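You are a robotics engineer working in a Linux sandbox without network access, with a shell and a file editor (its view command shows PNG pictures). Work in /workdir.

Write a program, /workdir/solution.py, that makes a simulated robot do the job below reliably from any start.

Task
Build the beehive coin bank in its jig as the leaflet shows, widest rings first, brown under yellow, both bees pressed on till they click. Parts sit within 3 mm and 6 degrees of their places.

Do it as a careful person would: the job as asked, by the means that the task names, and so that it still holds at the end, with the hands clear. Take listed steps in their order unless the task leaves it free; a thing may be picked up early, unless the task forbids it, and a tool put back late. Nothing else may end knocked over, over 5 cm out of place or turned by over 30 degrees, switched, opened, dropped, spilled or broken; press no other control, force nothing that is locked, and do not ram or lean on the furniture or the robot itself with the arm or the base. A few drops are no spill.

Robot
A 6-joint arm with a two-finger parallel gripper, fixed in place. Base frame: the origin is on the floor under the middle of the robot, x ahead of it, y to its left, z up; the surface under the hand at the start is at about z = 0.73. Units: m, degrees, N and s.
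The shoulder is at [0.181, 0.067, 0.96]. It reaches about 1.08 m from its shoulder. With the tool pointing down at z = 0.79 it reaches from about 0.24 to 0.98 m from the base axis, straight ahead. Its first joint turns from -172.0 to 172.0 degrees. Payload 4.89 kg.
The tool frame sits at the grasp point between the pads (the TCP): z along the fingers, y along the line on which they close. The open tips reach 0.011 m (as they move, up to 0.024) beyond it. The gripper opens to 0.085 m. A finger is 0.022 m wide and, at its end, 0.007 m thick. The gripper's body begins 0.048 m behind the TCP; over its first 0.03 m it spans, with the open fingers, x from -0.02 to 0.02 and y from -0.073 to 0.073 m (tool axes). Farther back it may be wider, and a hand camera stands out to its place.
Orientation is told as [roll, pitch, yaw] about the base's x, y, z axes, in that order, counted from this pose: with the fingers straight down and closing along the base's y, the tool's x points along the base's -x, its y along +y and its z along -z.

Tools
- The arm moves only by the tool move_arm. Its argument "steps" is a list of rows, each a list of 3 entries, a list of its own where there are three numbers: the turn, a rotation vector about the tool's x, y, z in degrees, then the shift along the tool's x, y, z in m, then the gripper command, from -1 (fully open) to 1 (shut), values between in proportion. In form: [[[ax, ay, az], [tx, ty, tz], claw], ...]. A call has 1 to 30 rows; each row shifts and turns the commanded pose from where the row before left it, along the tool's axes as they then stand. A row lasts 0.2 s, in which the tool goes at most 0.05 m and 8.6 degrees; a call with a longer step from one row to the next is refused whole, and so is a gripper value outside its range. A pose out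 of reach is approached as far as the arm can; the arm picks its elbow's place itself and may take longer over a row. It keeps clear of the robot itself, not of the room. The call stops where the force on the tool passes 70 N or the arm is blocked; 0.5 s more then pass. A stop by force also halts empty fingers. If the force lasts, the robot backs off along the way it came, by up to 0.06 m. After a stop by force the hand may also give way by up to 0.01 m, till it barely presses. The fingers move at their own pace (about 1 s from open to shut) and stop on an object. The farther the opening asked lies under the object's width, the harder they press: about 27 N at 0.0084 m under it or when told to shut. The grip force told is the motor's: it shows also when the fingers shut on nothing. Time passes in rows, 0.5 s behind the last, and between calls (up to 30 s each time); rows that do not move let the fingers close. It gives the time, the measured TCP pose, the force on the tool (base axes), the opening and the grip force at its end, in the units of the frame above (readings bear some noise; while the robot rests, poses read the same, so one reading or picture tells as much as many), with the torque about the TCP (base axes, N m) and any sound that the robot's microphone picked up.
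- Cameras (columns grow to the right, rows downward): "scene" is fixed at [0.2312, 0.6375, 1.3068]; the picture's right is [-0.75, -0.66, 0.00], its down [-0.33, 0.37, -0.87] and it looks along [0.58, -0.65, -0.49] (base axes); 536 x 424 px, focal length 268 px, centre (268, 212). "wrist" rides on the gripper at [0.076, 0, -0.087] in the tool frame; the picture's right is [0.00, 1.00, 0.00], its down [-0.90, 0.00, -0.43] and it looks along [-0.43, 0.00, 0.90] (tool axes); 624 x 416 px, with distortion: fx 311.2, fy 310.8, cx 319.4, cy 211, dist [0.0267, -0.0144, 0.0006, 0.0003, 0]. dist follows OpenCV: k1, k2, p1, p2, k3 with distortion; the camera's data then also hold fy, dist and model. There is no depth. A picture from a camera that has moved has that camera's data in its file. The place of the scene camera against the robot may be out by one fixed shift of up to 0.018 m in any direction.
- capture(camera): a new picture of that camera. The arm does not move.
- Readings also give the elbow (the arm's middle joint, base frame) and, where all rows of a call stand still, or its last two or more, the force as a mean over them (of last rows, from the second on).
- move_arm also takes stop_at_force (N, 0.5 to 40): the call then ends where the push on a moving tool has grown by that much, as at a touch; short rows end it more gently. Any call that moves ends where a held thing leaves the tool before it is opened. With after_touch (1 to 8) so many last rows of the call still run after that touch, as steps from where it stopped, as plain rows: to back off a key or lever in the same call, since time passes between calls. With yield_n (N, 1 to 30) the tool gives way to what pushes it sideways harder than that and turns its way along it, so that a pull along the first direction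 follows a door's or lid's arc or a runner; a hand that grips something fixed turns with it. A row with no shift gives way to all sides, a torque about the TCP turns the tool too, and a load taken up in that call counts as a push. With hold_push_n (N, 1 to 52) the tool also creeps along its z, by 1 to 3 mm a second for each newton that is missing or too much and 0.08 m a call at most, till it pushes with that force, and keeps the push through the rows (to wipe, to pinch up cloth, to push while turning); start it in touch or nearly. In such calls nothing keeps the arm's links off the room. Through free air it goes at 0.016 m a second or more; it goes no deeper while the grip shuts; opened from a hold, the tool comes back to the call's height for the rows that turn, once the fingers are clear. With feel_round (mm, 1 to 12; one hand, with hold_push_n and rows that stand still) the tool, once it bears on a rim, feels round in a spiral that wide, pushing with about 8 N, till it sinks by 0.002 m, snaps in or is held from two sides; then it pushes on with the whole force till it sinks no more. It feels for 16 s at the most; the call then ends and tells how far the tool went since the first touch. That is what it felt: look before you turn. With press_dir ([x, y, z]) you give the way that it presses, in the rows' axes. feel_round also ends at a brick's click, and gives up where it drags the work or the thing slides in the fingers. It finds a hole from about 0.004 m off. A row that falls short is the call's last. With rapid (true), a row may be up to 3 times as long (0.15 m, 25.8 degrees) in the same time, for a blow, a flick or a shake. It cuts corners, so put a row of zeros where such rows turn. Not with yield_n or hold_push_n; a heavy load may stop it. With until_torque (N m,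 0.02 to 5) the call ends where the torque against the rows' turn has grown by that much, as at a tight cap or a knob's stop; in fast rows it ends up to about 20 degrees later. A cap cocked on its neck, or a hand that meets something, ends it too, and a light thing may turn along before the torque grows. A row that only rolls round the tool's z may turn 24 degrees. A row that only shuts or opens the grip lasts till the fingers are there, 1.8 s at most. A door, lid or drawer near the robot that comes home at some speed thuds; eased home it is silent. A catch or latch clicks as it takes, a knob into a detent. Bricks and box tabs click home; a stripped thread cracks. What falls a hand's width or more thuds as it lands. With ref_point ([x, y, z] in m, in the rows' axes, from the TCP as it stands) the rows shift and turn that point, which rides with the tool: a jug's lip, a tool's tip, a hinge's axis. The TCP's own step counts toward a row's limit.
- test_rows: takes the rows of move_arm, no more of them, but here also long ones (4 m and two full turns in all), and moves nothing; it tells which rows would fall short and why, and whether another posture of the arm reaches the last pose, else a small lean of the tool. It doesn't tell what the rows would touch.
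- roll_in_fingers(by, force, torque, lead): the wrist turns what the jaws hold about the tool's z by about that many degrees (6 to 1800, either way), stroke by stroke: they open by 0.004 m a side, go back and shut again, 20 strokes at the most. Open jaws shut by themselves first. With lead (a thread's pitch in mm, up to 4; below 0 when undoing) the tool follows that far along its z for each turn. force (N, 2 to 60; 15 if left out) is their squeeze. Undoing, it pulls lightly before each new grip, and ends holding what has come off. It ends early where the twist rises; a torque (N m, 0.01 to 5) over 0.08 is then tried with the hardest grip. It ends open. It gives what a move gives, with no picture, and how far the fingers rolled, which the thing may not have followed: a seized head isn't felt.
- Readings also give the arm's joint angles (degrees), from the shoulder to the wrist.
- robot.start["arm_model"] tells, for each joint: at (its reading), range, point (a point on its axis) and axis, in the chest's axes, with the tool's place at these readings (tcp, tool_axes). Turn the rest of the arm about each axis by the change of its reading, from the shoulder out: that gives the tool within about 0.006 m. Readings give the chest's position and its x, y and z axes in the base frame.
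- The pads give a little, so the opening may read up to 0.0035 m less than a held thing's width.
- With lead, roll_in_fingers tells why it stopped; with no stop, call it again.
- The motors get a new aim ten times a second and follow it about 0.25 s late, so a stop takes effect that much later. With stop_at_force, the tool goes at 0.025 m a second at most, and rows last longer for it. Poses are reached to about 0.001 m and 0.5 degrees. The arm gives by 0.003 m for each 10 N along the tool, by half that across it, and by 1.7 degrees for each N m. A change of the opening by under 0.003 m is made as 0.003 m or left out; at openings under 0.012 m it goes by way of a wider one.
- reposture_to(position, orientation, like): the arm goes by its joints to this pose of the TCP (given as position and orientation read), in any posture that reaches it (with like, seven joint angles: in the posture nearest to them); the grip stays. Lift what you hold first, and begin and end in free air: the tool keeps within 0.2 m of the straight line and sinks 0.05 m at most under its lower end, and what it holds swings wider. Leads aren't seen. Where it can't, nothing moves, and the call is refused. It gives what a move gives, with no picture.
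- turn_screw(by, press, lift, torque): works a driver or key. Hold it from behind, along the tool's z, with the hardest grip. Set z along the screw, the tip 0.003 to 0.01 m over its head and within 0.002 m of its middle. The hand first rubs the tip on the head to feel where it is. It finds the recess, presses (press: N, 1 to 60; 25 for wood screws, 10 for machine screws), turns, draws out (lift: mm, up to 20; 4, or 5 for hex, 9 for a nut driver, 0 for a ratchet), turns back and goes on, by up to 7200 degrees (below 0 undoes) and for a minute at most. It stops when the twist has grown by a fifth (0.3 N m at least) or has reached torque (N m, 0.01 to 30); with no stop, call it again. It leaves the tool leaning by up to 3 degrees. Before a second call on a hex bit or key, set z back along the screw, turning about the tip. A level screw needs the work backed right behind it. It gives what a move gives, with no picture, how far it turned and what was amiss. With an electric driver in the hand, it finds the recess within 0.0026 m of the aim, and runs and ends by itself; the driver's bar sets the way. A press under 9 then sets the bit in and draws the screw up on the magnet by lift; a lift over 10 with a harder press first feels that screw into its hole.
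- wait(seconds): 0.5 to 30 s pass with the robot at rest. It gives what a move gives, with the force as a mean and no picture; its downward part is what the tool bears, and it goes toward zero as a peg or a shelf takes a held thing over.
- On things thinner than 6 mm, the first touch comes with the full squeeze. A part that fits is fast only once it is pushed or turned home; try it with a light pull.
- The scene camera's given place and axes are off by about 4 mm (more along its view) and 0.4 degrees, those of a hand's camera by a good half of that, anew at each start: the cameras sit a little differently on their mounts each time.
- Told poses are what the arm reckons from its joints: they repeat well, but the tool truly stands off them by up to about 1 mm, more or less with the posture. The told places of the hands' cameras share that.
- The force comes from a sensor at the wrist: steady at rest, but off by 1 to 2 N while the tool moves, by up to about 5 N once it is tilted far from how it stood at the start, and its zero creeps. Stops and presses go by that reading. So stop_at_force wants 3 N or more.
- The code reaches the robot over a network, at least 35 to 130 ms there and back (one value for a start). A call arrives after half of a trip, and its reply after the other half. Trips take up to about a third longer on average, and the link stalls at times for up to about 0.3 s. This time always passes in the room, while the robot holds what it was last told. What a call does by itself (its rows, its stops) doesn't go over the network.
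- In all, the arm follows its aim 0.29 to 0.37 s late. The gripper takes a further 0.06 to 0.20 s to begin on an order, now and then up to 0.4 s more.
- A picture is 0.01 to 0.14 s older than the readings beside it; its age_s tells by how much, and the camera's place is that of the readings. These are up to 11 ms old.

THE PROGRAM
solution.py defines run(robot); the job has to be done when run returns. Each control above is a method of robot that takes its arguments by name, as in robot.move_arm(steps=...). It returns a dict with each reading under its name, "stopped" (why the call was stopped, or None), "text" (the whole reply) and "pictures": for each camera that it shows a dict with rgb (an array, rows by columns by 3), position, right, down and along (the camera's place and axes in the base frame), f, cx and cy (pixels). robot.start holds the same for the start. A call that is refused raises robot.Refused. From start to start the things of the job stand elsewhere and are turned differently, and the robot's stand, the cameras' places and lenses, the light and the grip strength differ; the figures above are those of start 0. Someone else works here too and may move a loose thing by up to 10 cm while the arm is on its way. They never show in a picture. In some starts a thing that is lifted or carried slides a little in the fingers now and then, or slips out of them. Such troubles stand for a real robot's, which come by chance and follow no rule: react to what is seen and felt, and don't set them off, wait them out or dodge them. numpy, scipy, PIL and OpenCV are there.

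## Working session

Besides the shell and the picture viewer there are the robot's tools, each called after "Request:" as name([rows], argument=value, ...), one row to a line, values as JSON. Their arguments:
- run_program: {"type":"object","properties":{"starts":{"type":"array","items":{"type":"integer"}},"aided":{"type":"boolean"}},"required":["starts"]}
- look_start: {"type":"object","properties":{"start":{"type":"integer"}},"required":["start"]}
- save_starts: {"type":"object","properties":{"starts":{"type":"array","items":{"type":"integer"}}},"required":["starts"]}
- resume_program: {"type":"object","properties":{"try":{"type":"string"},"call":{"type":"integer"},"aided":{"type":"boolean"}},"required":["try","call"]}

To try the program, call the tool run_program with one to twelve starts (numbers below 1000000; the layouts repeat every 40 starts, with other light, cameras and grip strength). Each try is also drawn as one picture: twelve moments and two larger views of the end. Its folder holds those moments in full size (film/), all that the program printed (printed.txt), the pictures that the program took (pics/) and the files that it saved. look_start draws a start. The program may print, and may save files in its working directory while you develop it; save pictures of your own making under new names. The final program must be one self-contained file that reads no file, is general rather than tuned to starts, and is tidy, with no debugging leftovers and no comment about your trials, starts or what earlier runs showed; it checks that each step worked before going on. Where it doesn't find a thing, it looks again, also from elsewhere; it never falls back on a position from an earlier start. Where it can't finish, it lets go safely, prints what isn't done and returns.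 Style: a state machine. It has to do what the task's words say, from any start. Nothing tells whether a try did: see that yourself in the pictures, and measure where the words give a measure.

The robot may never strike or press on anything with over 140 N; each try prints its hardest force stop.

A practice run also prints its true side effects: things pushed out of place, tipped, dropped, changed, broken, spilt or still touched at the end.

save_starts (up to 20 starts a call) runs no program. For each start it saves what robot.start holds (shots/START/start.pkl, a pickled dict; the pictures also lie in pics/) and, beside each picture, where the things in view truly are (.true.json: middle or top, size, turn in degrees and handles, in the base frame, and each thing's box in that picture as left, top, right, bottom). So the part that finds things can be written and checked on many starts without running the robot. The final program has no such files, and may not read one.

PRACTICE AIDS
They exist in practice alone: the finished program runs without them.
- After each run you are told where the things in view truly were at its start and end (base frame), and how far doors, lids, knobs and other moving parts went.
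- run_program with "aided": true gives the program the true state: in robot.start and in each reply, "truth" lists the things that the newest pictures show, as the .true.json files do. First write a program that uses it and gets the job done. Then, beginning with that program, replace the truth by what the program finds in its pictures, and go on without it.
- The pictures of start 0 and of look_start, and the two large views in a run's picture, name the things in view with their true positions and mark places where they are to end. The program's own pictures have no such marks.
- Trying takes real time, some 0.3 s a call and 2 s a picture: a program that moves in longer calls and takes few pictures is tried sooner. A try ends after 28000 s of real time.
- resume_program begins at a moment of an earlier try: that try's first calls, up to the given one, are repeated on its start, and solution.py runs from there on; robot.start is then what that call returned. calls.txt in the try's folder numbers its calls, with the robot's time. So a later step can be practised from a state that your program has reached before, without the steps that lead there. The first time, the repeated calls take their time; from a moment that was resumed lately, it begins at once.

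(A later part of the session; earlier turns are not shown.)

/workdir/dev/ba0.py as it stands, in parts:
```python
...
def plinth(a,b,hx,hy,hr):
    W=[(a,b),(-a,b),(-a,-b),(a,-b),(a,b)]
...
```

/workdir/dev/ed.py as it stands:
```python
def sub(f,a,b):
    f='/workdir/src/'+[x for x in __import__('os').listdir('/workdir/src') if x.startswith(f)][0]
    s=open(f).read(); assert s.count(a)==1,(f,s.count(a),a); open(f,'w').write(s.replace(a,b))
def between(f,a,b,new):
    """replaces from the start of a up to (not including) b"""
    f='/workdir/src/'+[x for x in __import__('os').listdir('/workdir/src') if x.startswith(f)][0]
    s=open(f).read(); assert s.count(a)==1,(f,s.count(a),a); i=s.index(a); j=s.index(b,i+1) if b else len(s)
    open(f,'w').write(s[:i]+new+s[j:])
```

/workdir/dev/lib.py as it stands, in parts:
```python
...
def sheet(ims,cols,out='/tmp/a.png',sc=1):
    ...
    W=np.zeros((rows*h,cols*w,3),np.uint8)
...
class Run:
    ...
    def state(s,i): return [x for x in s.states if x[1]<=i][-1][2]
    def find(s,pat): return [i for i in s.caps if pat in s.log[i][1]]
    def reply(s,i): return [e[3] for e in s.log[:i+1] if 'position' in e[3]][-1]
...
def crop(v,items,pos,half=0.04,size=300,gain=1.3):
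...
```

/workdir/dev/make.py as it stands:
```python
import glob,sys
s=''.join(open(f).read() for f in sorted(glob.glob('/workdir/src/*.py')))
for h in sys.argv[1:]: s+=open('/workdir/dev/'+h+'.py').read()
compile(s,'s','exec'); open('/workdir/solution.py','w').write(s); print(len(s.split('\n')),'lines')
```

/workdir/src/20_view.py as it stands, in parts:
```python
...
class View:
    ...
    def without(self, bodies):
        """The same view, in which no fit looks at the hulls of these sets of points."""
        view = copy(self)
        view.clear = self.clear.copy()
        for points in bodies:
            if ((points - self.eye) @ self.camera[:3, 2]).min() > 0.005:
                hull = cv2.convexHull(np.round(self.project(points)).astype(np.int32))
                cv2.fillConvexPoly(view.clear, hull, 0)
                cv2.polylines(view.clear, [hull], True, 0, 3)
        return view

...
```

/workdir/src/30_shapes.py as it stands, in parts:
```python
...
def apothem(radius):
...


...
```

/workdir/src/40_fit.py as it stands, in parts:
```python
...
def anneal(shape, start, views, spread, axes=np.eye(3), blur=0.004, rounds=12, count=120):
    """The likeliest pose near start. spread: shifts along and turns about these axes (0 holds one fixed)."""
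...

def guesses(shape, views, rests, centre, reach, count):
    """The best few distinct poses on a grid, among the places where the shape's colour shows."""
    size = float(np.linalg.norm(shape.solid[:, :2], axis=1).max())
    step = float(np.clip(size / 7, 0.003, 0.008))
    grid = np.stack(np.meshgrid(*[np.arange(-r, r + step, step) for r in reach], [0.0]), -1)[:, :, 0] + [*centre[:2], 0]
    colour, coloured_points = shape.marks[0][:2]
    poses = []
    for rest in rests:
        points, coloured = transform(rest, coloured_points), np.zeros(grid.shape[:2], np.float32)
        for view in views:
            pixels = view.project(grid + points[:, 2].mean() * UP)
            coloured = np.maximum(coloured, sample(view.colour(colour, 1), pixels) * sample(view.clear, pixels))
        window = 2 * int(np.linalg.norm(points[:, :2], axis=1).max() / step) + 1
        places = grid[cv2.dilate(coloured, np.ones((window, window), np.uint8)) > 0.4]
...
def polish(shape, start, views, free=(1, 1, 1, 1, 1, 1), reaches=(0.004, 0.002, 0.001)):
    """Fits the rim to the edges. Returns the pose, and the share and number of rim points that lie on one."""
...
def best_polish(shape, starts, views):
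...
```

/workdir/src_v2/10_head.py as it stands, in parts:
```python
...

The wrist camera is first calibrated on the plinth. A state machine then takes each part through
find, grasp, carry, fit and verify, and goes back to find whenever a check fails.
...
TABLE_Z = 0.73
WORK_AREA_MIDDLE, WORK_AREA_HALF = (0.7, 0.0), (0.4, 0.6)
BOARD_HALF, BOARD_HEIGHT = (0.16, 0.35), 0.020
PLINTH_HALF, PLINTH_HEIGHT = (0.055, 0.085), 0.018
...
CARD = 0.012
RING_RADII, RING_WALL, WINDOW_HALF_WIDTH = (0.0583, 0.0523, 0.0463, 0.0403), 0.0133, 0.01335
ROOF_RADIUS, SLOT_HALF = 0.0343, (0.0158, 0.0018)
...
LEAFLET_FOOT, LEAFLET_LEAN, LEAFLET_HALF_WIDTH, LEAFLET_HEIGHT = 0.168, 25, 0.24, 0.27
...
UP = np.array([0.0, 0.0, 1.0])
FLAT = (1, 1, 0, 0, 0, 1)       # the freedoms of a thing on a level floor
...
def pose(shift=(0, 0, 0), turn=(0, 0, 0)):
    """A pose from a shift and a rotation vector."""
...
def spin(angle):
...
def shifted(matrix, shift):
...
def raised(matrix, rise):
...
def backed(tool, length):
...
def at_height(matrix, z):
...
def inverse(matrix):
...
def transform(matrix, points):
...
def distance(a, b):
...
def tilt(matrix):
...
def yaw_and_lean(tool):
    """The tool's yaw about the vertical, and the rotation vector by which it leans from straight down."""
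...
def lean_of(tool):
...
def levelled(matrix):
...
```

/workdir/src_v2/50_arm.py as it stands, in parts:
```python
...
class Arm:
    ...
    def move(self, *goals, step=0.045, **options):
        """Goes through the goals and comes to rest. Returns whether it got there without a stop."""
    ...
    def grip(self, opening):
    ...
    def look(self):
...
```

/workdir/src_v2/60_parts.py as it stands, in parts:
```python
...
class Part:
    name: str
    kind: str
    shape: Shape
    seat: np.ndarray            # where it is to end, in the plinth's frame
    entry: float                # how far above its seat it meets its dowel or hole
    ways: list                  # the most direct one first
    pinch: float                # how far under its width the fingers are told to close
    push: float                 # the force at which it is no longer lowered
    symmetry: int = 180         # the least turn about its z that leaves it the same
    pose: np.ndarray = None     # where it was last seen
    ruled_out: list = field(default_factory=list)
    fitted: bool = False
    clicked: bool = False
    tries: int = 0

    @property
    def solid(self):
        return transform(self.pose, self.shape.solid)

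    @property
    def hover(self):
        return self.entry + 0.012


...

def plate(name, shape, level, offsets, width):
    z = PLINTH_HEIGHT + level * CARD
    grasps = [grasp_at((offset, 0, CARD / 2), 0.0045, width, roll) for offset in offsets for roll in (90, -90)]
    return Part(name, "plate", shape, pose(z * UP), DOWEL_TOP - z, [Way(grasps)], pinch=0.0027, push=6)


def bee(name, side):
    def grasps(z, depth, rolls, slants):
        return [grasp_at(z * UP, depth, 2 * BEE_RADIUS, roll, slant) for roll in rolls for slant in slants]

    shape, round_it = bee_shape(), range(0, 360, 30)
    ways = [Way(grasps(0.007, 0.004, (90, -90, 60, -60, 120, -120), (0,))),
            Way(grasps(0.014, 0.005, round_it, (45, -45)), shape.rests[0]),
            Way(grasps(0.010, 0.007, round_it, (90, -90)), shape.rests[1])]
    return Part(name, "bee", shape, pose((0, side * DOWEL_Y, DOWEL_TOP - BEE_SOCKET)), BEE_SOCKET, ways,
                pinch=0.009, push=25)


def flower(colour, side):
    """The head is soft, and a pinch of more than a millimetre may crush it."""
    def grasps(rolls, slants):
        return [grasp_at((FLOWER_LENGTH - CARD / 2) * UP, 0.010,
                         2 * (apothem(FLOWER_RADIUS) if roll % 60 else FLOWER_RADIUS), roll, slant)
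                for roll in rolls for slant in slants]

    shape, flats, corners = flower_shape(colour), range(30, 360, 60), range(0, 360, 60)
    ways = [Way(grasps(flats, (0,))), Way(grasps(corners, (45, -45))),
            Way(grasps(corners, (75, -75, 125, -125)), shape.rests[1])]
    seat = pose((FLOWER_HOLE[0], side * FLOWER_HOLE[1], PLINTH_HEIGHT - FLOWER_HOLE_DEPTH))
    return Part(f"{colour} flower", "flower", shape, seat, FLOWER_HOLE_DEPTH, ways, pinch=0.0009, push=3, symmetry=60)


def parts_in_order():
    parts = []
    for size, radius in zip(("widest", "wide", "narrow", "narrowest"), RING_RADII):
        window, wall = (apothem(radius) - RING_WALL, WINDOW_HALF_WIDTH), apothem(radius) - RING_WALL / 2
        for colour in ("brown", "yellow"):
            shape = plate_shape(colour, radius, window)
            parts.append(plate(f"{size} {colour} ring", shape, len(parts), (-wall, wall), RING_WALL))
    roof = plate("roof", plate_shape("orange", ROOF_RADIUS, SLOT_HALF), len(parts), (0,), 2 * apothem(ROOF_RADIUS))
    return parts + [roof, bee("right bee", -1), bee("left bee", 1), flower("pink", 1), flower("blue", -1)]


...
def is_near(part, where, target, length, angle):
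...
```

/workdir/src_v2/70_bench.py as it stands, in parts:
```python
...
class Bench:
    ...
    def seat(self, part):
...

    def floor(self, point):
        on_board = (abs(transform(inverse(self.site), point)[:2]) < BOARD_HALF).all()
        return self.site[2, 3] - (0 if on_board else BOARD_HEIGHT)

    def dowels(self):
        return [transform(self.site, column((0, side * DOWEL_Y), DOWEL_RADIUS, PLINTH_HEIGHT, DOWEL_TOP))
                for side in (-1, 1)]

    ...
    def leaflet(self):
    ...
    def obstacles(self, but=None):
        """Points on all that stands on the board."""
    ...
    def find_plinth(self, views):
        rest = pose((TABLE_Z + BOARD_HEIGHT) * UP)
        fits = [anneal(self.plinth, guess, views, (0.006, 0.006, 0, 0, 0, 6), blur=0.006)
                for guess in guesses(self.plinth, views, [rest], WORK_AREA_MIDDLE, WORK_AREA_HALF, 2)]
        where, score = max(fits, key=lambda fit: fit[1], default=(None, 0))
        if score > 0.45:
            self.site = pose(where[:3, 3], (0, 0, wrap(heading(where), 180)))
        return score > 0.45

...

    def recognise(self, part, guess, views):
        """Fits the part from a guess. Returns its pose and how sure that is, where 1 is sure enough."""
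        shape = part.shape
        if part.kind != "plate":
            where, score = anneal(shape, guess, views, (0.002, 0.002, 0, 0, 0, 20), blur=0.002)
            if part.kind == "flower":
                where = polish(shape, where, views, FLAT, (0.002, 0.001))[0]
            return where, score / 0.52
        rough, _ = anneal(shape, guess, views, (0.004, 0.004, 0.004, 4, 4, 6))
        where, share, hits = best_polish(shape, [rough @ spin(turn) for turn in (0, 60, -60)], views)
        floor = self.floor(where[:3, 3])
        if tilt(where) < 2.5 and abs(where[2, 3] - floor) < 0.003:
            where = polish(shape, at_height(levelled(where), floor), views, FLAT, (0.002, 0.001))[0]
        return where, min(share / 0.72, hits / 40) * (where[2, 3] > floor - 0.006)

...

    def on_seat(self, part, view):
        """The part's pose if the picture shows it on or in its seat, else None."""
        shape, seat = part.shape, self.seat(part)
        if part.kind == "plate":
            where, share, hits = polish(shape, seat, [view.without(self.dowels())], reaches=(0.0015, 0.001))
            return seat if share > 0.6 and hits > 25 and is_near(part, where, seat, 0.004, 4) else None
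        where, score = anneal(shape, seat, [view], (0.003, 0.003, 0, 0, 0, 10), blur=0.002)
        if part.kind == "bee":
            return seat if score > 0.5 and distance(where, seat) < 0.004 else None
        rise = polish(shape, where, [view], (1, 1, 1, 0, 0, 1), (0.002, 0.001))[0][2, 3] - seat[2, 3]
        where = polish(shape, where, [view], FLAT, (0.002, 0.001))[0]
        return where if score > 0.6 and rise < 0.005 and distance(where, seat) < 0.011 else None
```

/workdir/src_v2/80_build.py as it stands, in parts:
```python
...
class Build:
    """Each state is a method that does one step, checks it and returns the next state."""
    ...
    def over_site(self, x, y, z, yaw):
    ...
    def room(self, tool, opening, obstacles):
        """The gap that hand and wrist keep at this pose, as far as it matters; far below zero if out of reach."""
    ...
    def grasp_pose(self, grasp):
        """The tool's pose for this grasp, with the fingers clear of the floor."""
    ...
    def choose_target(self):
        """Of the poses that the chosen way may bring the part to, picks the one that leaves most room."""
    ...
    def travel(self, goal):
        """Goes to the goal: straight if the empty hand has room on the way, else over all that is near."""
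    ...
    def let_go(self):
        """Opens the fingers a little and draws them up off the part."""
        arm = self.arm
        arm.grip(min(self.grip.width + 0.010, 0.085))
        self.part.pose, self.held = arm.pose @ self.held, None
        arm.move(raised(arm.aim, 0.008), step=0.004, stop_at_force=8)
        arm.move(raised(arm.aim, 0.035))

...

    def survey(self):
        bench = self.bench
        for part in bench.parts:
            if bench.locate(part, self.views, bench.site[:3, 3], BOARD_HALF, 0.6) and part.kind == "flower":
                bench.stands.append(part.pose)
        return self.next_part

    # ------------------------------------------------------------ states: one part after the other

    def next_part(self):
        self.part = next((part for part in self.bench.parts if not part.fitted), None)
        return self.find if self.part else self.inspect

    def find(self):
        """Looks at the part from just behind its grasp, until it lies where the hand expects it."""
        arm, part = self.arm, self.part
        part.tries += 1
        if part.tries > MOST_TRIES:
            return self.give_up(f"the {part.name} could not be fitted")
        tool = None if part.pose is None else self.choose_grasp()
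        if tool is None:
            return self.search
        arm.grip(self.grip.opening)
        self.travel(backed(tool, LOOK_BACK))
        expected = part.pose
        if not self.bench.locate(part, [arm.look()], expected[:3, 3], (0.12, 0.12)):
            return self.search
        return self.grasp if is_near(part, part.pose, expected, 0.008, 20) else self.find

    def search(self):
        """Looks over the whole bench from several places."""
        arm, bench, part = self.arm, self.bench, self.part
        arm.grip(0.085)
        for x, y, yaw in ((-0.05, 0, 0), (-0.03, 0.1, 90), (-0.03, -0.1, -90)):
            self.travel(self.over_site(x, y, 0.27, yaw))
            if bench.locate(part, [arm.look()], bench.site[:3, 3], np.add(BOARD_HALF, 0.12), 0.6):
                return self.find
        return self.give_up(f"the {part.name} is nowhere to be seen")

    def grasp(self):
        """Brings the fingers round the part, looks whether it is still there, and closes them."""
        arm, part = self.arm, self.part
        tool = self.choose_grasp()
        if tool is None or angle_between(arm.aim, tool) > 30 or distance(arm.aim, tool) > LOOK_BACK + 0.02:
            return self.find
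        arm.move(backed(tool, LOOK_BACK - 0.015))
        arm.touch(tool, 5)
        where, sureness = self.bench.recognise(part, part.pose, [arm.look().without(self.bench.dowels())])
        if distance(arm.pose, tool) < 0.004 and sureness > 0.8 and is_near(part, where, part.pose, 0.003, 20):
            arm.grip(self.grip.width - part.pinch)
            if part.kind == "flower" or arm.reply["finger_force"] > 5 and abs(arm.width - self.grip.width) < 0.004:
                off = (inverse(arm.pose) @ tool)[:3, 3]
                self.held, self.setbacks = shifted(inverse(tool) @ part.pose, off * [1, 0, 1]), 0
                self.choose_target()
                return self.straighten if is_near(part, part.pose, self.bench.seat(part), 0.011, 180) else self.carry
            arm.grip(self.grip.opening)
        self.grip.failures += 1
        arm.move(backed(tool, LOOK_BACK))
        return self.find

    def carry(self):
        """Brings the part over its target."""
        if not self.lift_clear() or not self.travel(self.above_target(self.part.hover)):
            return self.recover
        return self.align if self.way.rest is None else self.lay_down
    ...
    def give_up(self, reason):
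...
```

```bash
cd /workdir && python3 - <<'E'
exec(open('/workdir/dev/ed.py').read())
sub('20','''            if ((points - self.eye) @ self.camera[:3, 2]).min() > 0.005:
''','''            points = points[(points - self.eye) @ self.camera[:3, 2] > 0.005]
            if len(points):
''')
between('40','def guesses(','    colour, coloured_points','''def guesses(shape, views, rests, floor, low, high, count):
    """The best few distinct poses on a patch of a floor, among the places where the shape's colour shows."""
    size = float(np.linalg.norm(shape.solid[:, :2], axis=1).max())
    step = float(np.clip(size / 7, 0.003, 0.008))
    grid = transform(floor, np.mgrid[low[0]:high[0] + step:step, low[1]:high[1] + step:step, :1][..., 0].T)
''')
between('70','    def floor(self, point)','    def dowels','''    def floors(self):
        """The level surfaces that a part may lie on, from the top down: their poses and half sizes."""
        stack = sum(CARD for part in self.parts if part.fitted and part.kind == "plate")
        levels = [(PLINTH_HEIGHT + stack, (apothem(ROOF_RADIUS), ROOF_RADIUS))] if stack else []
        levels += [(PLINTH_HEIGHT, PLINTH_HALF), (0, BOARD_HALF), (-BOARD_HEIGHT, WORK_AREA_HALF)]
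        return [(raised(self.site, height), np.array(half)) for height, half in levels]

    def floor(self, point):
        """The height of the surface at a place."""
        offset = abs(transform(inverse(self.site), point)[:2])
        return max((floor[2, 3] for floor, half in self.floors() if (offset < half).all()), default=TABLE_Z)

''')
sub('70','''        rest = pose((TABLE_Z + BOARD_HEIGHT) * UP)
''','''        board, half = pose((*WORK_AREA_MIDDLE, TABLE_Z + BOARD_HEIGHT)), np.array(WORK_AREA_HALF)
''')
sub('70','guesses(self.plinth, views, [rest], WORK_AREA_MIDDLE, WORK_AREA_HALF, 2)','guesses(self.plinth, views, self.plinth.rests, board, -half, half, 2)')
between('70','    def recognise(','    def on_seat','''    def screened(self, part, views, height):
        """The views without the things above this height that may hide the part or be taken for it."""
        others = [other.solid for other in self.parts if other is not part and other.pose is not None
                  and (other.fitted or part.kind == "bee" and other.shape.colour == "yellow")]
        hidden = [body for body in self.dowels() + others if body[:, 2].max() > height + 0.002]
        return [view.without(hidden) for view in views]

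    def recognise(self, part, guess, views, fallen=False):
        """Fits the part from a guess. Returns its pose and how sure that is, where 1 is sure enough."""
        shape = part.shape
        views = self.screened(part, views, transform(guess, shape.solid)[:, 2].min())
        if part.kind == "plate":
            spread = (0.008, 0.008, 0.01, 14, 14, 8) if fallen else (0.004, 0.004, 0.004, 4, 4, 6)
            rough, _ = anneal(shape, guess, views, spread, rounds=20 if fallen else 12)
            where, share, hits = best_polish(shape, [rough @ spin(turn) for turn in (0, 60, -60)], views)
            floor, sureness = self.floor(where[:3, 3]), min(share / 0.72, hits / 40)
            if tilt(where) < 2.5 and abs(where[2, 3] - floor) < 0.003:
                where = polish(shape, at_height(levelled(where), floor), views, FLAT, (0.002, 0.001))[0]
        else:
            where, score = anneal(shape, guess, views, (0.002, 0.002, 0, 0, 0, 20), blur=0.002)
            if fallen:
                askew, its_score = anneal(shape, where, views, (0.003, 0.003, 0.005, 20, 20, 20), blur=0.002, rounds=16)
                where, score = max((where, score), (askew, 0.75 * its_score), key=lambda fit: fit[1])
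            if part.kind == "flower" and tilt(where) < 1:
                where = polish(shape, where, views, FLAT, (0.002, 0.001))[0]
            sureness = score / 0.52
        middle = transform(where, shape.middle)
        return where, sureness * (middle[2] > self.floor(middle))

    def candidates(self, part, views, near, fallen):
        """Guesses of where the part is: where it was, upright on the board, then in any rest on any floor."""
        floors, rests = self.floors(), part.shape.rests
        low, high = -np.array(WORK_AREA_HALF), np.array([LEAFLET_FOOT + 0.05, WORK_AREA_HALF[1]])
        if near is not None:
            yield near, False
            centre = transform(inverse(self.site), near[:3, 3])[:2]
            low, high = centre - 0.12, centre + 0.12
        for (floor, half), poses, askew in [(floors[-2], rests[:1], False)] + [(f, rests, True) for f in floors] * fallen:
            patch = np.maximum(low, -half - 0.01), np.minimum(high, half + 0.01)
            if (patch[0] < patch[1]).all():
                for guess in guesses(part.shape, self.screened(part, views, floor[2, 3]), poses, floor, *patch, 5):
                    yield guess, askew

    def locate(self, part, views, near=None, fallen=True):
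        """Looks for a loose part, round a pose if one is given. Returns its likeliest pose and how sure that is."""
        twins = [other.pose for other in self.parts if other.kind == part.kind == "bee" and other is not part]
        taken, best = [where for where in twins + part.ruled_out if where is not None], (None, 0)
        for guess, askew in self.candidates(part, views, near, fallen):
            where, sureness = self.recognise(part, guess, views, askew)
            if sureness > best[1] and all(distance(where, other) > 0.01 for other in taken):
                best = where, sureness
            if best[1] > 1.2:
                break
        return best

''')
sub('70','score > 0.6 and rise','score > 0.55 and rise')
between('80','    def survey(self)','    # ------------------------------------------------------------ states: one','''    def survey(self):
        for part in self.bench.parts:
            where, sureness = self.bench.locate(part, self.views, fallen=False)
            part.pose = where if sureness > 0.6 else None
            if part.kind == "flower" and part.pose is not None:
                self.bench.stands.append(part.pose)
        return self.next_part

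''')
between('80','''        expected = part.pose
''','    def grasp(self)','''        expected = part.pose
        where, sureness = self.bench.locate(part, [arm.look()], near=expected)
        as_expected = where is not None and is_near(part, where, expected, 0.008, 20)
        if sureness < (0.8 if as_expected else 1):
            self.grip.failures += 1
            part.ruled_out.append(expected)
            return self.search
        part.pose = where
        return self.grasp if as_expected else self.find

    def search(self):
        """Looks over the whole bench from one place after the other, first from where the part was last."""
        arm, bench, part = self.arm, self.bench, self.part
        x, y = (0, 0) if part.pose is None else np.clip(part.pose[:2, 3] - bench.site[:2, 3], (-0.3, -0.4), (0, 0.4))
        best = None, 0.6
        arm.grip(0.085)
        for x, y, yaw in ((x, y, 0), (-0.03, 0.1, 90), (-0.03, -0.1, -90), (0, -0.15, 70), (0, 0.15, -70), (-0.25, 0, 0)):
            self.travel(self.over_site(x, y, 0.27, yaw))
            view = arm.look()
            if bench.on_seat(part, view) is not None:
                return self.verify
            best = max(best, bench.locate(part, [view]), key=lambda fit: fit[1])
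            if best[1] > 1.1:
                break
        if best[0] is None and not part.ruled_out:
            return self.give_up(f"the {part.name} is nowhere to be seen")
        if best[0] is None:
            part.ruled_out.clear()
        part.pose = best[0]
        return self.find

    def squeeze(self):
        """Closes the fingers, further if the gripper is weak. Returns whether they stopped on the part."""
        arm = self.arm
        for pinch in self.part.pinches:
            arm.grip(self.grip.width - pinch)
            if arm.reply["finger_force"] > 12:
                break
        return abs(arm.width - self.grip.width) < 0.004

''')
between('80','''        where, sureness = self.bench.recognise(part, part.pose''','''        self.grip.failures += 1
        arm.move(backed''','''        where, sureness = self.bench.recognise(part, part.pose, [arm.look()])
        if distance(arm.pose, tool) < 0.004 and sureness > 0.8 and is_near(part, where, part.pose, 0.003, 20):
            if self.squeeze():
                off = (inverse(arm.pose) @ tool)[:3, 3]
                self.held, self.setbacks = shifted(inverse(tool) @ part.pose, off * [1, 0, 1]), 0
                part.ruled_out.clear()
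                self.choose_target()
                return self.straighten if is_near(part, part.pose, self.bench.seat(part), 0.011, 180) else self.carry
            arm.grip(self.grip.opening)
''')
sub('80','''        arm.move(raised(arm.aim, 0.008), step=0.004, stop_at_force=8)
        arm.move(raised(arm.aim, 0.035))''','''        arm.move(backed(arm.aim, 0.008), step=0.004, stop_at_force=8)
        arm.move(backed(arm.aim, 0.035))''')
sub('80','draws them up off the part','draws them back off the part')
sub('60','''    pinch: float                # how far under its width the fingers are told to close''','''    pinches: tuple              # how far under its width the fingers are told to close, until they grip firmly''')
sub('60','pinch=0.0027','pinches=(0.0027, 0.009)')
sub('60','pinch=0.009,','pinches=(0.009, 0.018),')
sub('60','''ways, pinch=0.0009, push=3, symmetry=60)''','''ways,
                pinches=(0.0009,), push=3, symmetry=60)''')
sub('60','''for offset in offsets for roll in (90, -90)]''','''for offset in offsets for roll in rolls]''')
sub('60','def plate(name, shape, level, offsets, width):','def plate(name, shape, level, width, offsets=(0,), rolls=(90, -90)):')
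sub('60','len(parts), (-wall, wall), RING_WALL))','len(parts), RING_WALL, (-wall, wall)))')
sub('60','''len(parts), (0,), 2 * apothem(ROOF_RADIUS))''','''len(parts), 2 * apothem(ROOF_RADIUS),
                 rolls=(90, -90, 30, -30, 150, -150))''')
E
cat > dev/drop.py <<'E'

# ---- injected drops
RNG=None; DROPS={}; SEED=0; WHEN=('carry',); LATE=0
def INJECT(spy,name,kw):
    global RNG
    b=spy.build; st,_,pn=spy.tag.partition(':')
    if RNG is None: RNG=np.random.default_rng(SEED+int(b.arm.reply['joint angles'][0]*10)%1000+int(b.arm.reply['clock']*10))
    if name!='move_arm' or b.held is None or st not in WHEN or DROPS.get(pn,0)<=0 or b.way.rest is not None: return None
    rows=kw['steps']
    if st=='carry' and 'stop_at_force' in kw: return None
    DROPS[pn]-=1
    k=int(RNG.integers(min(max(3,int(LATE*len(rows))),len(rows)-1),len(rows))); claw=rows[0][2]; op=float(max(1-(b.grip.width+0.012)/0.0425,-1))
    r=spy._r.move_arm(steps=(rows[:k]+[[a,t,op] for a,t,_ in rows[k:k+2]]+[[[0,0,0],[0,0,0],op]]*2)[:30])
    r=dict(spy._r.move_arm(steps=[[[0,0,0],[0,0,0],claw]])); r['stopped']='row 1: the held thing left the tool'
    b.part.tries=0; spy.dropped=True
    return r
E
cat > dev/x3.py <<'E'

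DROPS={p.name:1 for p in parts_in_order() if p.kind=='plate'}
def AFTER(spy,b,name,state):
    if name=='next_part' and b.part and b.part.kind!='plate': return None
    return state
E
python3 dev/make.py hook drop x3; cat > /tmp/t3.py <<'E'
exec(open('/workdir/dev/lib.py').read())
R=Run('runs/020_start25'); b=R.bench(R.find('find:widest brown')[0]); V=[R.view(i) for i in R.find('calibrate')[:3]]
old=[p.pose for p in b.parts]
for p in b.parts: p.pose=None
for p,o in zip(b.parts,old):
    t=time.time(); w,s=b.locate(p,V,fallen=False); p.pose=w; print(p.name,f'{s:.2f}',(w-o)[:3,3]*1000,f'{time.time()-t:.1f}')
for pat in ('search:wide b','find:right bee','find:pink'):
    i=R.find(pat)[0]; b=R.bench(i); p=[q for q in b.parts if q.name.startswith(pat.split(':')[1])][0]
    t=time.time(); w,s=b.locate(p,[R.view(i)],near=None if 'search' in pat else p.pose); print(pat,s,w[:3,3],tilt(w),time.time()-t)
b.find_plinth([R.view(R.caps[0])]); print(b.site[:3,3])
E
python3 /tmp/t3.py
```

```text
1434 lines
widest brown ring 1.38 [-0.  0.  0.] 1.4
widest yellow ring 1.39 [ 0. -0.  0.] 1.3
wide brown ring 1.38 [-0.  0.  0.] 1.4
wide yellow ring 1.38 [0. 0. 0.] 1.5
narrow brown ring 1.39 [0. 0. 0.] 1.5
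narrow yellow ring 1.39 [-0. -0.  0.] 1.5
narrowest brown ring 1.39 [ 0. -0.  0.] 1.6
narrowest yellow ring 1.39 [ 0. -0. -0.] 1.6
roof 1.39 [-0.  0.  0.] 0.4
right bee 1.29 [-0.05 -0.09  0.  ] 0.7
left bee 1.21 [ 0.02 -0.63  0.  ] 0.7
pink flower 1.41 [ 0. -0.  0.] 1.4
blue flower 1.34 [ 0. -0.  0.] 1.3
search:wide b 1.3888888888888888 [0.9  0.22 0.75] 8.537736462515939e-07 0.529951810836792
find:right bee 1.1299649227838893 [ 0.67 -0.03  0.75] 8.537736462515939e-07 3.721073627471924
find:pink 1.4866137022839088 [0.9  0.   0.75] 0.0 0.25603580474853516
[0.81 0.07 0.75]
```

Request:
run_program(starts=[26,35,36,37], aided=true)

```text
start 26: the program ran to its end; ended at 1298 s after 560 calls; force stops 0; side effects: none; picture: runs/021_start26/film.png
truly, at the start (base frame, m): widest brown ring middle [0.835, -0.233, 0.756], turned -90.0 degrees; widest yellow ring middle [0.835, 0.333, 0.756], turned -90.0 degrees; wide brown ring middle [0.898, 0.222, 0.756], turned -90.0 degrees; wide yellow ring middle [0.898, -0.122, 0.756], turned -90.0 degrees; narrow brown ring middle [0.75, -0.122, 0.756], turned -90.0 degrees; narrow yellow ring middle [0.75, 0.222, 0.756], turned -90.0 degrees; narrowest brown ring middle [0.69, 0.333, 0.756], turned -90.0 degrees; narrowest yellow ring middle [0.69, -0.233, 0.756], turned -90.0 degrees; slotted hive roof middle [0.672, 0.05, 0.756], turned -90.0 degrees; pink card flower middle [0.905, 0.005, 0.776], turned -90.0 degrees; blue card flower middle [0.905, 0.095, 0.776], turned -90.0 degrees; bee cap middle [0.672, 0.132, 0.763], turned -90.0 degrees; bee cap middle [0.672, -0.032, 0.763], turned -90.0 degrees; hive plinth middle [0.79, 0.05, 0.82], turned -90.0 degrees; beehive board middle [0.79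, 0.05, 0.747], turned -90.0 degrees
truly, at the end (base frame, m): widest brown ring middle [0.791, 0.05, 0.774], turned -90.0 degrees; widest yellow ring middle [0.791, 0.051, 0.786], turned -90.0 degrees; wide brown ring middle [0.79, 0.05, 0.798], turned -90.0 degrees; wide yellow ring middle [0.791, 0.05, 0.81], turned -90.0 degrees; narrow brown ring middle [0.789, 0.05, 0.822], turned -90.0 degrees; narrow yellow ring middle [0.791, 0.051, 0.834], turned -90.0 degrees; narrowest brown ring middle [0.79, 0.05, 0.846], turned -90.0 degrees; narrowest yellow ring middle [0.782, 0.05, 0.887], turned -90.0 degrees; slotted hive roof middle [0.67, 0.048, 0.756], turned -92.0 degrees; pink card flower middle [0.905, 0.005, 0.776], turned -90.0 degrees; blue card flower middle [0.905, 0.095, 0.776], turned -90.0 degrees; bee cap middle [0.672, 0.132, 0.763], turned -90.0 degrees; bee cap middle [0.672, -0.032, 0.763], turned -90.0 degrees; hive plinth middle [0.79, 0.05, 0.82], turned -90.0 degrees; beehive board middle [0.79, 0.05, 0.747], turned -90.0 degrees
widest brown ring fin gra car rec ver sea fin gra car ali ins ver nex
widest yellow ring fin gra car rec ver sea fin gra car ali ins ver nex
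wide brown ring fin gra car rec ver sea fin gra car ali ins ver nex
wide yellow ring fin gra car rec sea fin gra car ali ins ver nex
narrow brown ring fin gra car rec sea fin gra car ali ins ver nex
narrow yellow ring fin gra car rec ver sea fin sea fin gra car ali ins ver nex
narrowest brown ring fin gra car rec ver nex
last: fin gra car rec ver sea fin sea fin sea fin sea fin sea fin sea fin sea fin sea fin sea fin sea fin sea fin sea fin sea fin sea fin sea fin sea fin sea fin sea fin sea fin sea fin sea fin fin the narrowest yellow ring could not be fitted ['narrowest yellow ring']

start 35: the program ran to its end; ended at 476 s after 286 calls; force stops 0; side effects: none; picture: runs/021_start35/film.png
truly, at the start (base frame, m): widest brown ring middle [0.835, -0.233, 0.756], turned -90.0 degrees; widest yellow ring middle [0.835, 0.333, 0.756], turned -90.0 degrees; wide brown ring middle [0.898, 0.222, 0.756], turned -90.0 degrees; wide yellow ring middle [0.898, -0.122, 0.756], turned -90.0 degrees; narrow brown ring middle [0.75, -0.122, 0.756], turned -90.0 degrees; narrow yellow ring middle [0.75, 0.222, 0.756], turned -90.0 degrees; narrowest brown ring middle [0.69, 0.333, 0.756], turned -90.0 degrees; narrowest yellow ring middle [0.69, -0.233, 0.756], turned -90.0 degrees; slotted hive roof middle [0.672, 0.05, 0.756], turned -90.0 degrees; pink card flower middle [0.905, 0.005, 0.776], turned -90.0 degrees; blue card flower middle [0.905, 0.095, 0.776], turned -90.0 degrees; bee cap middle [0.672, 0.132, 0.763], turned -90.0 degrees
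truly, at the end (base frame, m): widest brown ring middle [0.79, 0.051, 0.774], turned -90.0 degrees; widest yellow ring middle [0.79, 0.05, 0.786], turned -91.0 degrees; wide brown ring middle [0.789, 0.05, 0.798], turned -90.0 degrees; wide yellow ring middle [0.791, 0.05, 0.81], turned 90.0 degrees; narrow brown ring middle [0.789, 0.05, 0.822], turned -90.0 degrees; narrow yellow ring middle [0.79, 0.051, 0.834], turned -90.0 degrees; narrowest brown ring middle [0.79, 0.05, 0.846], turned -90.0 degrees; narrowest yellow ring middle [0.79, 0.05, 0.858], turned -90.0 degrees; slotted hive roof middle [0.79, 0.051, 0.87], turned -90.0 degrees; pink card flower middle [0.905, 0.005, 0.776], turned -90.0 degrees; blue card flower middle [0.905, 0.095, 0.776], turned -90.0 degrees; bee cap middle [0.672, 0.132, 0.763], turned -90.0 degrees; hive plinth middle [0.79, 0.05, 0.82], turned -90.0 degrees; beehive board middle [0.79, 0.05, 0.747], turned -90.0 degrees; beehive leaflet middle [1.055, 0.05, 0.863], turned -90.0 degrees
widest brown ring fin gra car rec sea fin gra car ali ins ver nex
widest yellow ring fin gra car rec ver nex
wide brown ring fin gra car rec ver sea fin gra car ali ins ver nex
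wide yellow ring fin gra car rec ver sea fin gra car ali ins ver nex
narrow brown ring fin gra car rec ver sea fin gra car ali ins ver nex
narrow yellow ring fin gra car rec ver sea fin gra car ali ins ver nex
narrowest brown ring fin gra car rec sea fin gra car ali ins ver nex
narrowest yellow ring fin gra car rec ver sea fin gra car ali ins ver nex
roof fin fin gra car rec ver nex
last:  None ['right bee']

start 36: the program ran to its end; ended at 290 s after 180 calls; force stops 0; side effects: none; picture: runs/021_start36/film.png
truly, at the start (base frame, m): widest brown ring middle [0.885, -0.233, 0.756], turned -90.0 degrees; widest yellow ring middle [0.885, 0.333, 0.756], turned -90.0 degrees; wide brown ring middle [0.948, 0.222, 0.756], turned -90.0 degrees; wide yellow ring middle [0.948, -0.122, 0.756], turned -90.0 degrees; narrow brown ring middle [0.8, -0.122, 0.756], turned -90.0 degrees; narrow yellow ring middle [0.8, 0.222, 0.756], turned -90.0 degrees; narrowest brown ring middle [0.74, 0.333, 0.756], turned -90.0 degrees; narrowest yellow ring middle [0.74, -0.233, 0.756], turned -90.0 degrees; slotted hive roof middle [0.722, 0.05, 0.756], turned -90.0 degrees; pink card flower middle [0.955, 0.005, 0.776], turned -90.0 degrees; blue card flower middle [0.955, 0.095, 0.776], turned -90.0 degrees; bee cap middle [0.722, 0.132, 0.763], turned -90.0 degrees; bee cap middle [0.722, -0.032, 0.763], turned -90.0 degrees; hive plinth middle [0.84, 0.05, 0.82], turned -90.0 degrees; beehive board middle [0.84, 0.05, 0.747], turned -90.0 degrees
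truly, at the end (base frame, m): widest brown ring middle [0.84, 0.051, 0.774], turned -91.0 degrees; widest yellow ring middle [0.84, 0.049, 0.786], turned -90.0 degrees; wide brown ring middle [0.841, 0.05, 0.798], turned -90.0 degrees; wide yellow ring middle [0.836, 0.022, 0.81], turned -121.0 degrees; narrow brown ring middle [0.8, -0.122, 0.756], turned -90.0 degrees; narrow yellow ring middle [0.797, 0.221, 0.756], turned -88.0 degrees; narrowest brown ring middle [0.74, 0.333, 0.756], turned -90.0 degrees; narrowest yellow ring middle [0.74, -0.233, 0.756], turned -90.0 degrees; slotted hive roof middle [0.722, 0.05, 0.756], turned -90.0 degrees; pink card flower middle [0.955, 0.005, 0.776], turned -90.0 degrees; blue card flower middle [0.955, 0.095, 0.776], turned -90.0 degrees; bee cap middle [0.722, 0.132, 0.763], turned -90.0 degrees; bee cap middle [0.722, -0.032, 0.763], turned -90.0 degrees; hive plinth middle [0.84, 0.05, 0.82], turned -90.0 degrees; beehive board middle [0.84, 0.05, 0.747], turned -90.0 degrees
widest brown ring fin gra car rec ver nex
widest yellow ring fin gra car rec sea fin fin gra car ali ins ver nex
wide brown ring fin gra car rec ver sea fin gra car ali ins ver nex
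last: fin gra car rec ver sea fin sea fin sea fin sea fin sea fin sea fin sea fin sea fin sea fin sea fin sea fin sea fin sea fin sea fin sea fin sea fin sea fin sea fin sea fin sea fin sea fin fin the wide yellow ring could not be fitted ['wide yellow ring']

start 37: the program ran to its end; ended at 339 s after 225 calls; force stops 0; side effects: none; picture: runs/021_start37/film.png
truly, at the start (base frame, m): widest brown ring middle [0.835, -0.233, 0.756], turned -90.0 degrees; widest yellow ring middle [0.835, 0.333, 0.756], turned -90.0 degrees; wide brown ring middle [0.898, 0.222, 0.756], turned -90.0 degrees; wide yellow ring middle [0.898, -0.122, 0.756], turned -90.0 degrees; narrow brown ring middle [0.75, -0.122, 0.756], turned -90.0 degrees; narrow yellow ring middle [0.75, 0.222, 0.756], turned -90.0 degrees; narrowest brown ring middle [0.69, 0.333, 0.756], turned -90.0 degrees; narrowest yellow ring middle [0.69, -0.233, 0.756], turned -90.0 degrees; slotted hive roof middle [0.672, 0.05, 0.756], turned -90.0 degrees; pink card flower middle [0.905, 0.005, 0.776], turned -90.0 degrees; blue card flower middle [0.905, 0.095, 0.776], turned -90.0 degrees; bee cap middle [0.672, 0.132, 0.763], turned -90.0 degrees; bee cap middle [0.672, -0.032, 0.763], turned -90.0 degrees; hive plinth middle [0.79, 0.05, 0.82], turned -90.0 degrees; beehive board middle [0.79, 0.05, 0.747], turned -90.0 degrees
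truly, at the end (base frame, m): widest brown ring middle [0.79, 0.05, 0.774], turned -90.0 degrees; widest yellow ring middle [0.79, 0.05, 0.786], turned -89.0 degrees; wide brown ring middle [0.79, 0.049, 0.798], turned -91.0 degrees; wide yellow ring middle [0.791, 0.05, 0.81], turned -90.0 degrees; narrow brown ring middle [0.789, 0.05, 0.822], turned -90.0 degrees; narrow yellow ring middle [0.77, 0.075, 0.834], turned -95.0 degrees; narrowest brown ring middle [0.69, 0.333, 0.756], turned -90.0 degrees; narrowest yellow ring middle [0.69, -0.233, 0.756], turned -90.0 degrees; slotted hive roof middle [0.67, 0.05, 0.756], turned -88.0 degrees; pink card flower middle [0.905, 0.005, 0.776], turned -90.0 degrees; blue card flower middle [0.905, 0.095, 0.776], turned -90.0 degrees; bee cap middle [0.672, 0.132, 0.763], turned -90.0 degrees; bee cap middle [0.672, -0.032, 0.763], turned -90.0 degrees; hive plinth middle [0.79, 0.05, 0.82], turned -90.0 degrees; beehive board middle [0.79, 0.05, 0.747], turned -90.0 degrees
widest brown ring fin gra car rec sea fin gra car ali ins ver nex
widest yellow ring fin gra car rec ver nex
wide brown ring fin gra car rec ver nex
wide yellow ring fin gra car rec sea fin gra car ali ins ver nex
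narrow brown ring fin gra car rec ver sea fin gra car ali ins ver nex
last: fin gra car rec ver sea fin sea fin sea fin sea fin sea fin sea fin sea fin sea fin sea fin sea fin sea fin sea fin sea fin sea fin sea fin sea fin sea fin sea fin sea fin sea fin sea fin fin the narrow yellow ring could not be fitted ['narrow yellow ring']
```

```bash
cd /workdir
for s in 26 36 37; do tail -6 runs/021_start$s/trace.txt | head -4| cut -c1-150; done; cat > /tmp/v.py <<'E'
exec(open('/workdir/dev/lib.py').read())
ims=[]
for s,n in ((26,'narrowest yellow'),(36,'wide yellow'),(37,'narrow yellow')):
    R=Run(f'runs/021_start{s}'); ids=R.find('verify:'+n)[:1]+R.find('search:'+n)[:1]
    b=R.bench(len(R.log)); p=[q for q in b.parts if q.name.startswith(n)][0]
    for i in ids:
        v=R.view(i); ims.append(crop(v,[(p.shape,p.pose)] if p.pose is not None else [],b.site[:3,3]+[0,0,0.08],0.1,400))
sheet([ims[k] for k in (0,2,4,1,3,5)],3)
E
python3 /tmp/v.py
```

```text
 525 1224.8 cpu 0.0 find:narrowest yellow ring       w85.2 f0.0 err [ 232.9  -91.6 -147.5] yaw -57.9 tilt 44.8/75 
 538 1259.8 cpu10.3 search:narrowest yellow ring     w85.2 f0.1 err [ 232.9  -88.2 -147.4] yaw 58.6 tilt 44.4/75 
 538 1259.8 cpu 0.0 find:narrowest yellow ring       w85.2 f0.1 err [ 232.9  -88.2 -147.4] yaw 58.6 tilt 44.4/75 
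 551 1295.0 cpu10.5 search:narrowest yellow ring     w85.2 f0.1 err [ 232.4  -89.  -147.2] yaw -49.6 tilt 42.4/75 
 169  280.1 cpu 0.1 find:wide yellow ring            w84.7 f0.0 err [ 0.5 -1.  -0.3] yaw 0.3 tilt 0.0/0 
 172  283.5 cpu 1.0 search:wide yellow ring          w84.7 f0.0 err [ 0.8 -0.8 -0.3] yaw 0.3 tilt 0.0/0 
 172  283.5 cpu 0.1 find:wide yellow ring            w84.7 f0.0 err [ 0.8 -0.8 -0.3] yaw 0.3 tilt 0.0/0 
 175  287.0 cpu 1.1 search:wide yellow ring          w84.7 f0.0 err [ 0.7 -0.8 -0.3] yaw 0.3 tilt 0.0/0 
 212  329.9 cpu 0.0 find:narrow yellow ring          w85.2 f0.0 err [ 1.2 -0.4 -0.3] yaw -0.4 tilt 0.0/0 
 215  333.0 cpu 0.8 search:narrow yellow ring        w85.2 f0.1 err [ 0.9 -0.2 -0.3] yaw -0.3 tilt 0.0/0 
 215  333.0 cpu 0.0 find:narrow yellow ring          w85.2 f0.1 err [ 0.9 -0.2 -0.3] yaw -0.3 tilt 0.0/0 
 218  336.0 cpu 0.8 search:narrow yellow ring        w85.2 f0.1 err [ 1.  -0.2 -0.3] yaw -0.4 tilt 0.0/0 
```

View /tmp/a.png

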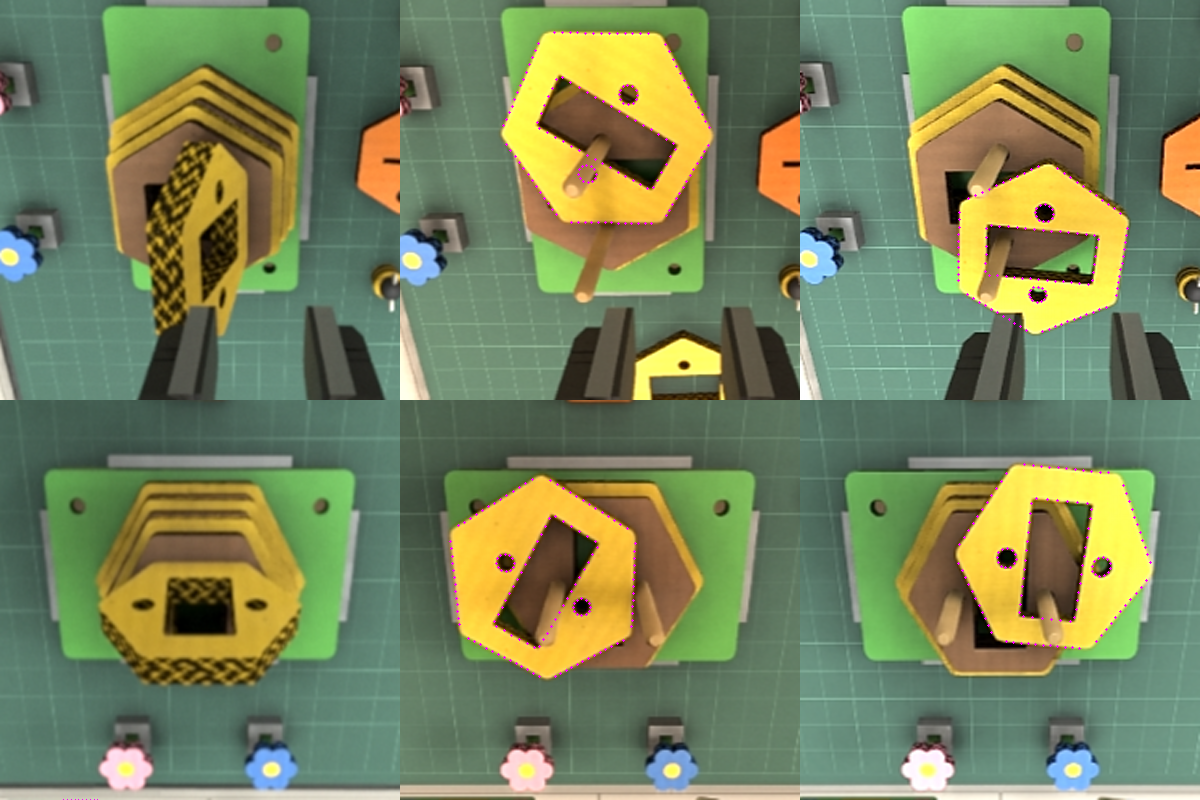

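```bash
cd /workdir && cat >> dev/lib.py <<'E'
class FakeRobot:
    def __init__(s,R,i): s.start={**_st,**R.reply(i)}
def build_at(R,i):
    B=Build(FakeRobot(R,i)); B.bench=R.bench(i); n=R.state(i)['part']; B.part=[p for p in B.bench.parts if p.name==n][0]; return B
def rooms(B):
    ob=np.vstack([B.bench.obstacles(but=B.part),B.bench.leaflet()])
    for k,w in enumerate(B.part.ways):
        for g in w.grasps:
            t=B.grasp_pose(g); r=[B.room(backed(t,b),g.opening,ob)*1000 for b in (0,0.03,0.06)]
            if min(r)>-500: print(k,t[:3,3]*1000,f'yaw {yaw_and_lean(t)[0]:.0f} lean {lean_of(t):.0f} up {distance(t,B.part.pose@g.tool)*1000:.1f}',np.array(r))
E
cat > /tmp/t.py <<'E'
exec(open('/workdir/dev/lib.py').read())
for s in (36,37):
    R=Run(f'runs/021_start{s}'); B=build_at(R,len(R.log)); print(B.part.name,B.part.pose[:3,3]); rooms(B)
E
python3 /tmp/t.py
```

```text
wide yellow ring [0.84 0.02 0.8 ]
0 [803.51  40.94 829.38] yaw 59 lean 0 up 0.0 [-11.67  -6.89   5.99]
0 [803.51  40.94 829.38] yaw -121 lean 0 up 0.0 [-11.67  -6.89   5.99]
0 [869.96   1.46 829.38] yaw 59 lean 0 up 0.0 [-11.67  -6.79   6.  ]
0 [869.96   1.46 829.38] yaw -121 lean 0 up 0.0 [-11.67  -6.79   6.  ]
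narrow yellow ring [0.77 0.07 0.83]
0 [737.72  77.94 853.38] yaw 85 lean 0 up 0.0 [-7.95  6.    6.  ]
0 [737.72  77.94 853.38] yaw -95 lean 0 up 0.0 [-7.95  6.    6.  ]
0 [804.32  71.66 853.38] yaw 85 lean 0 up 0.0 [-4.54 -2.54  1.31]
0 [804.32  71.66 853.38] yaw -95 lean 0 up 0.0 [-4.54 -2.54  1.31]
```

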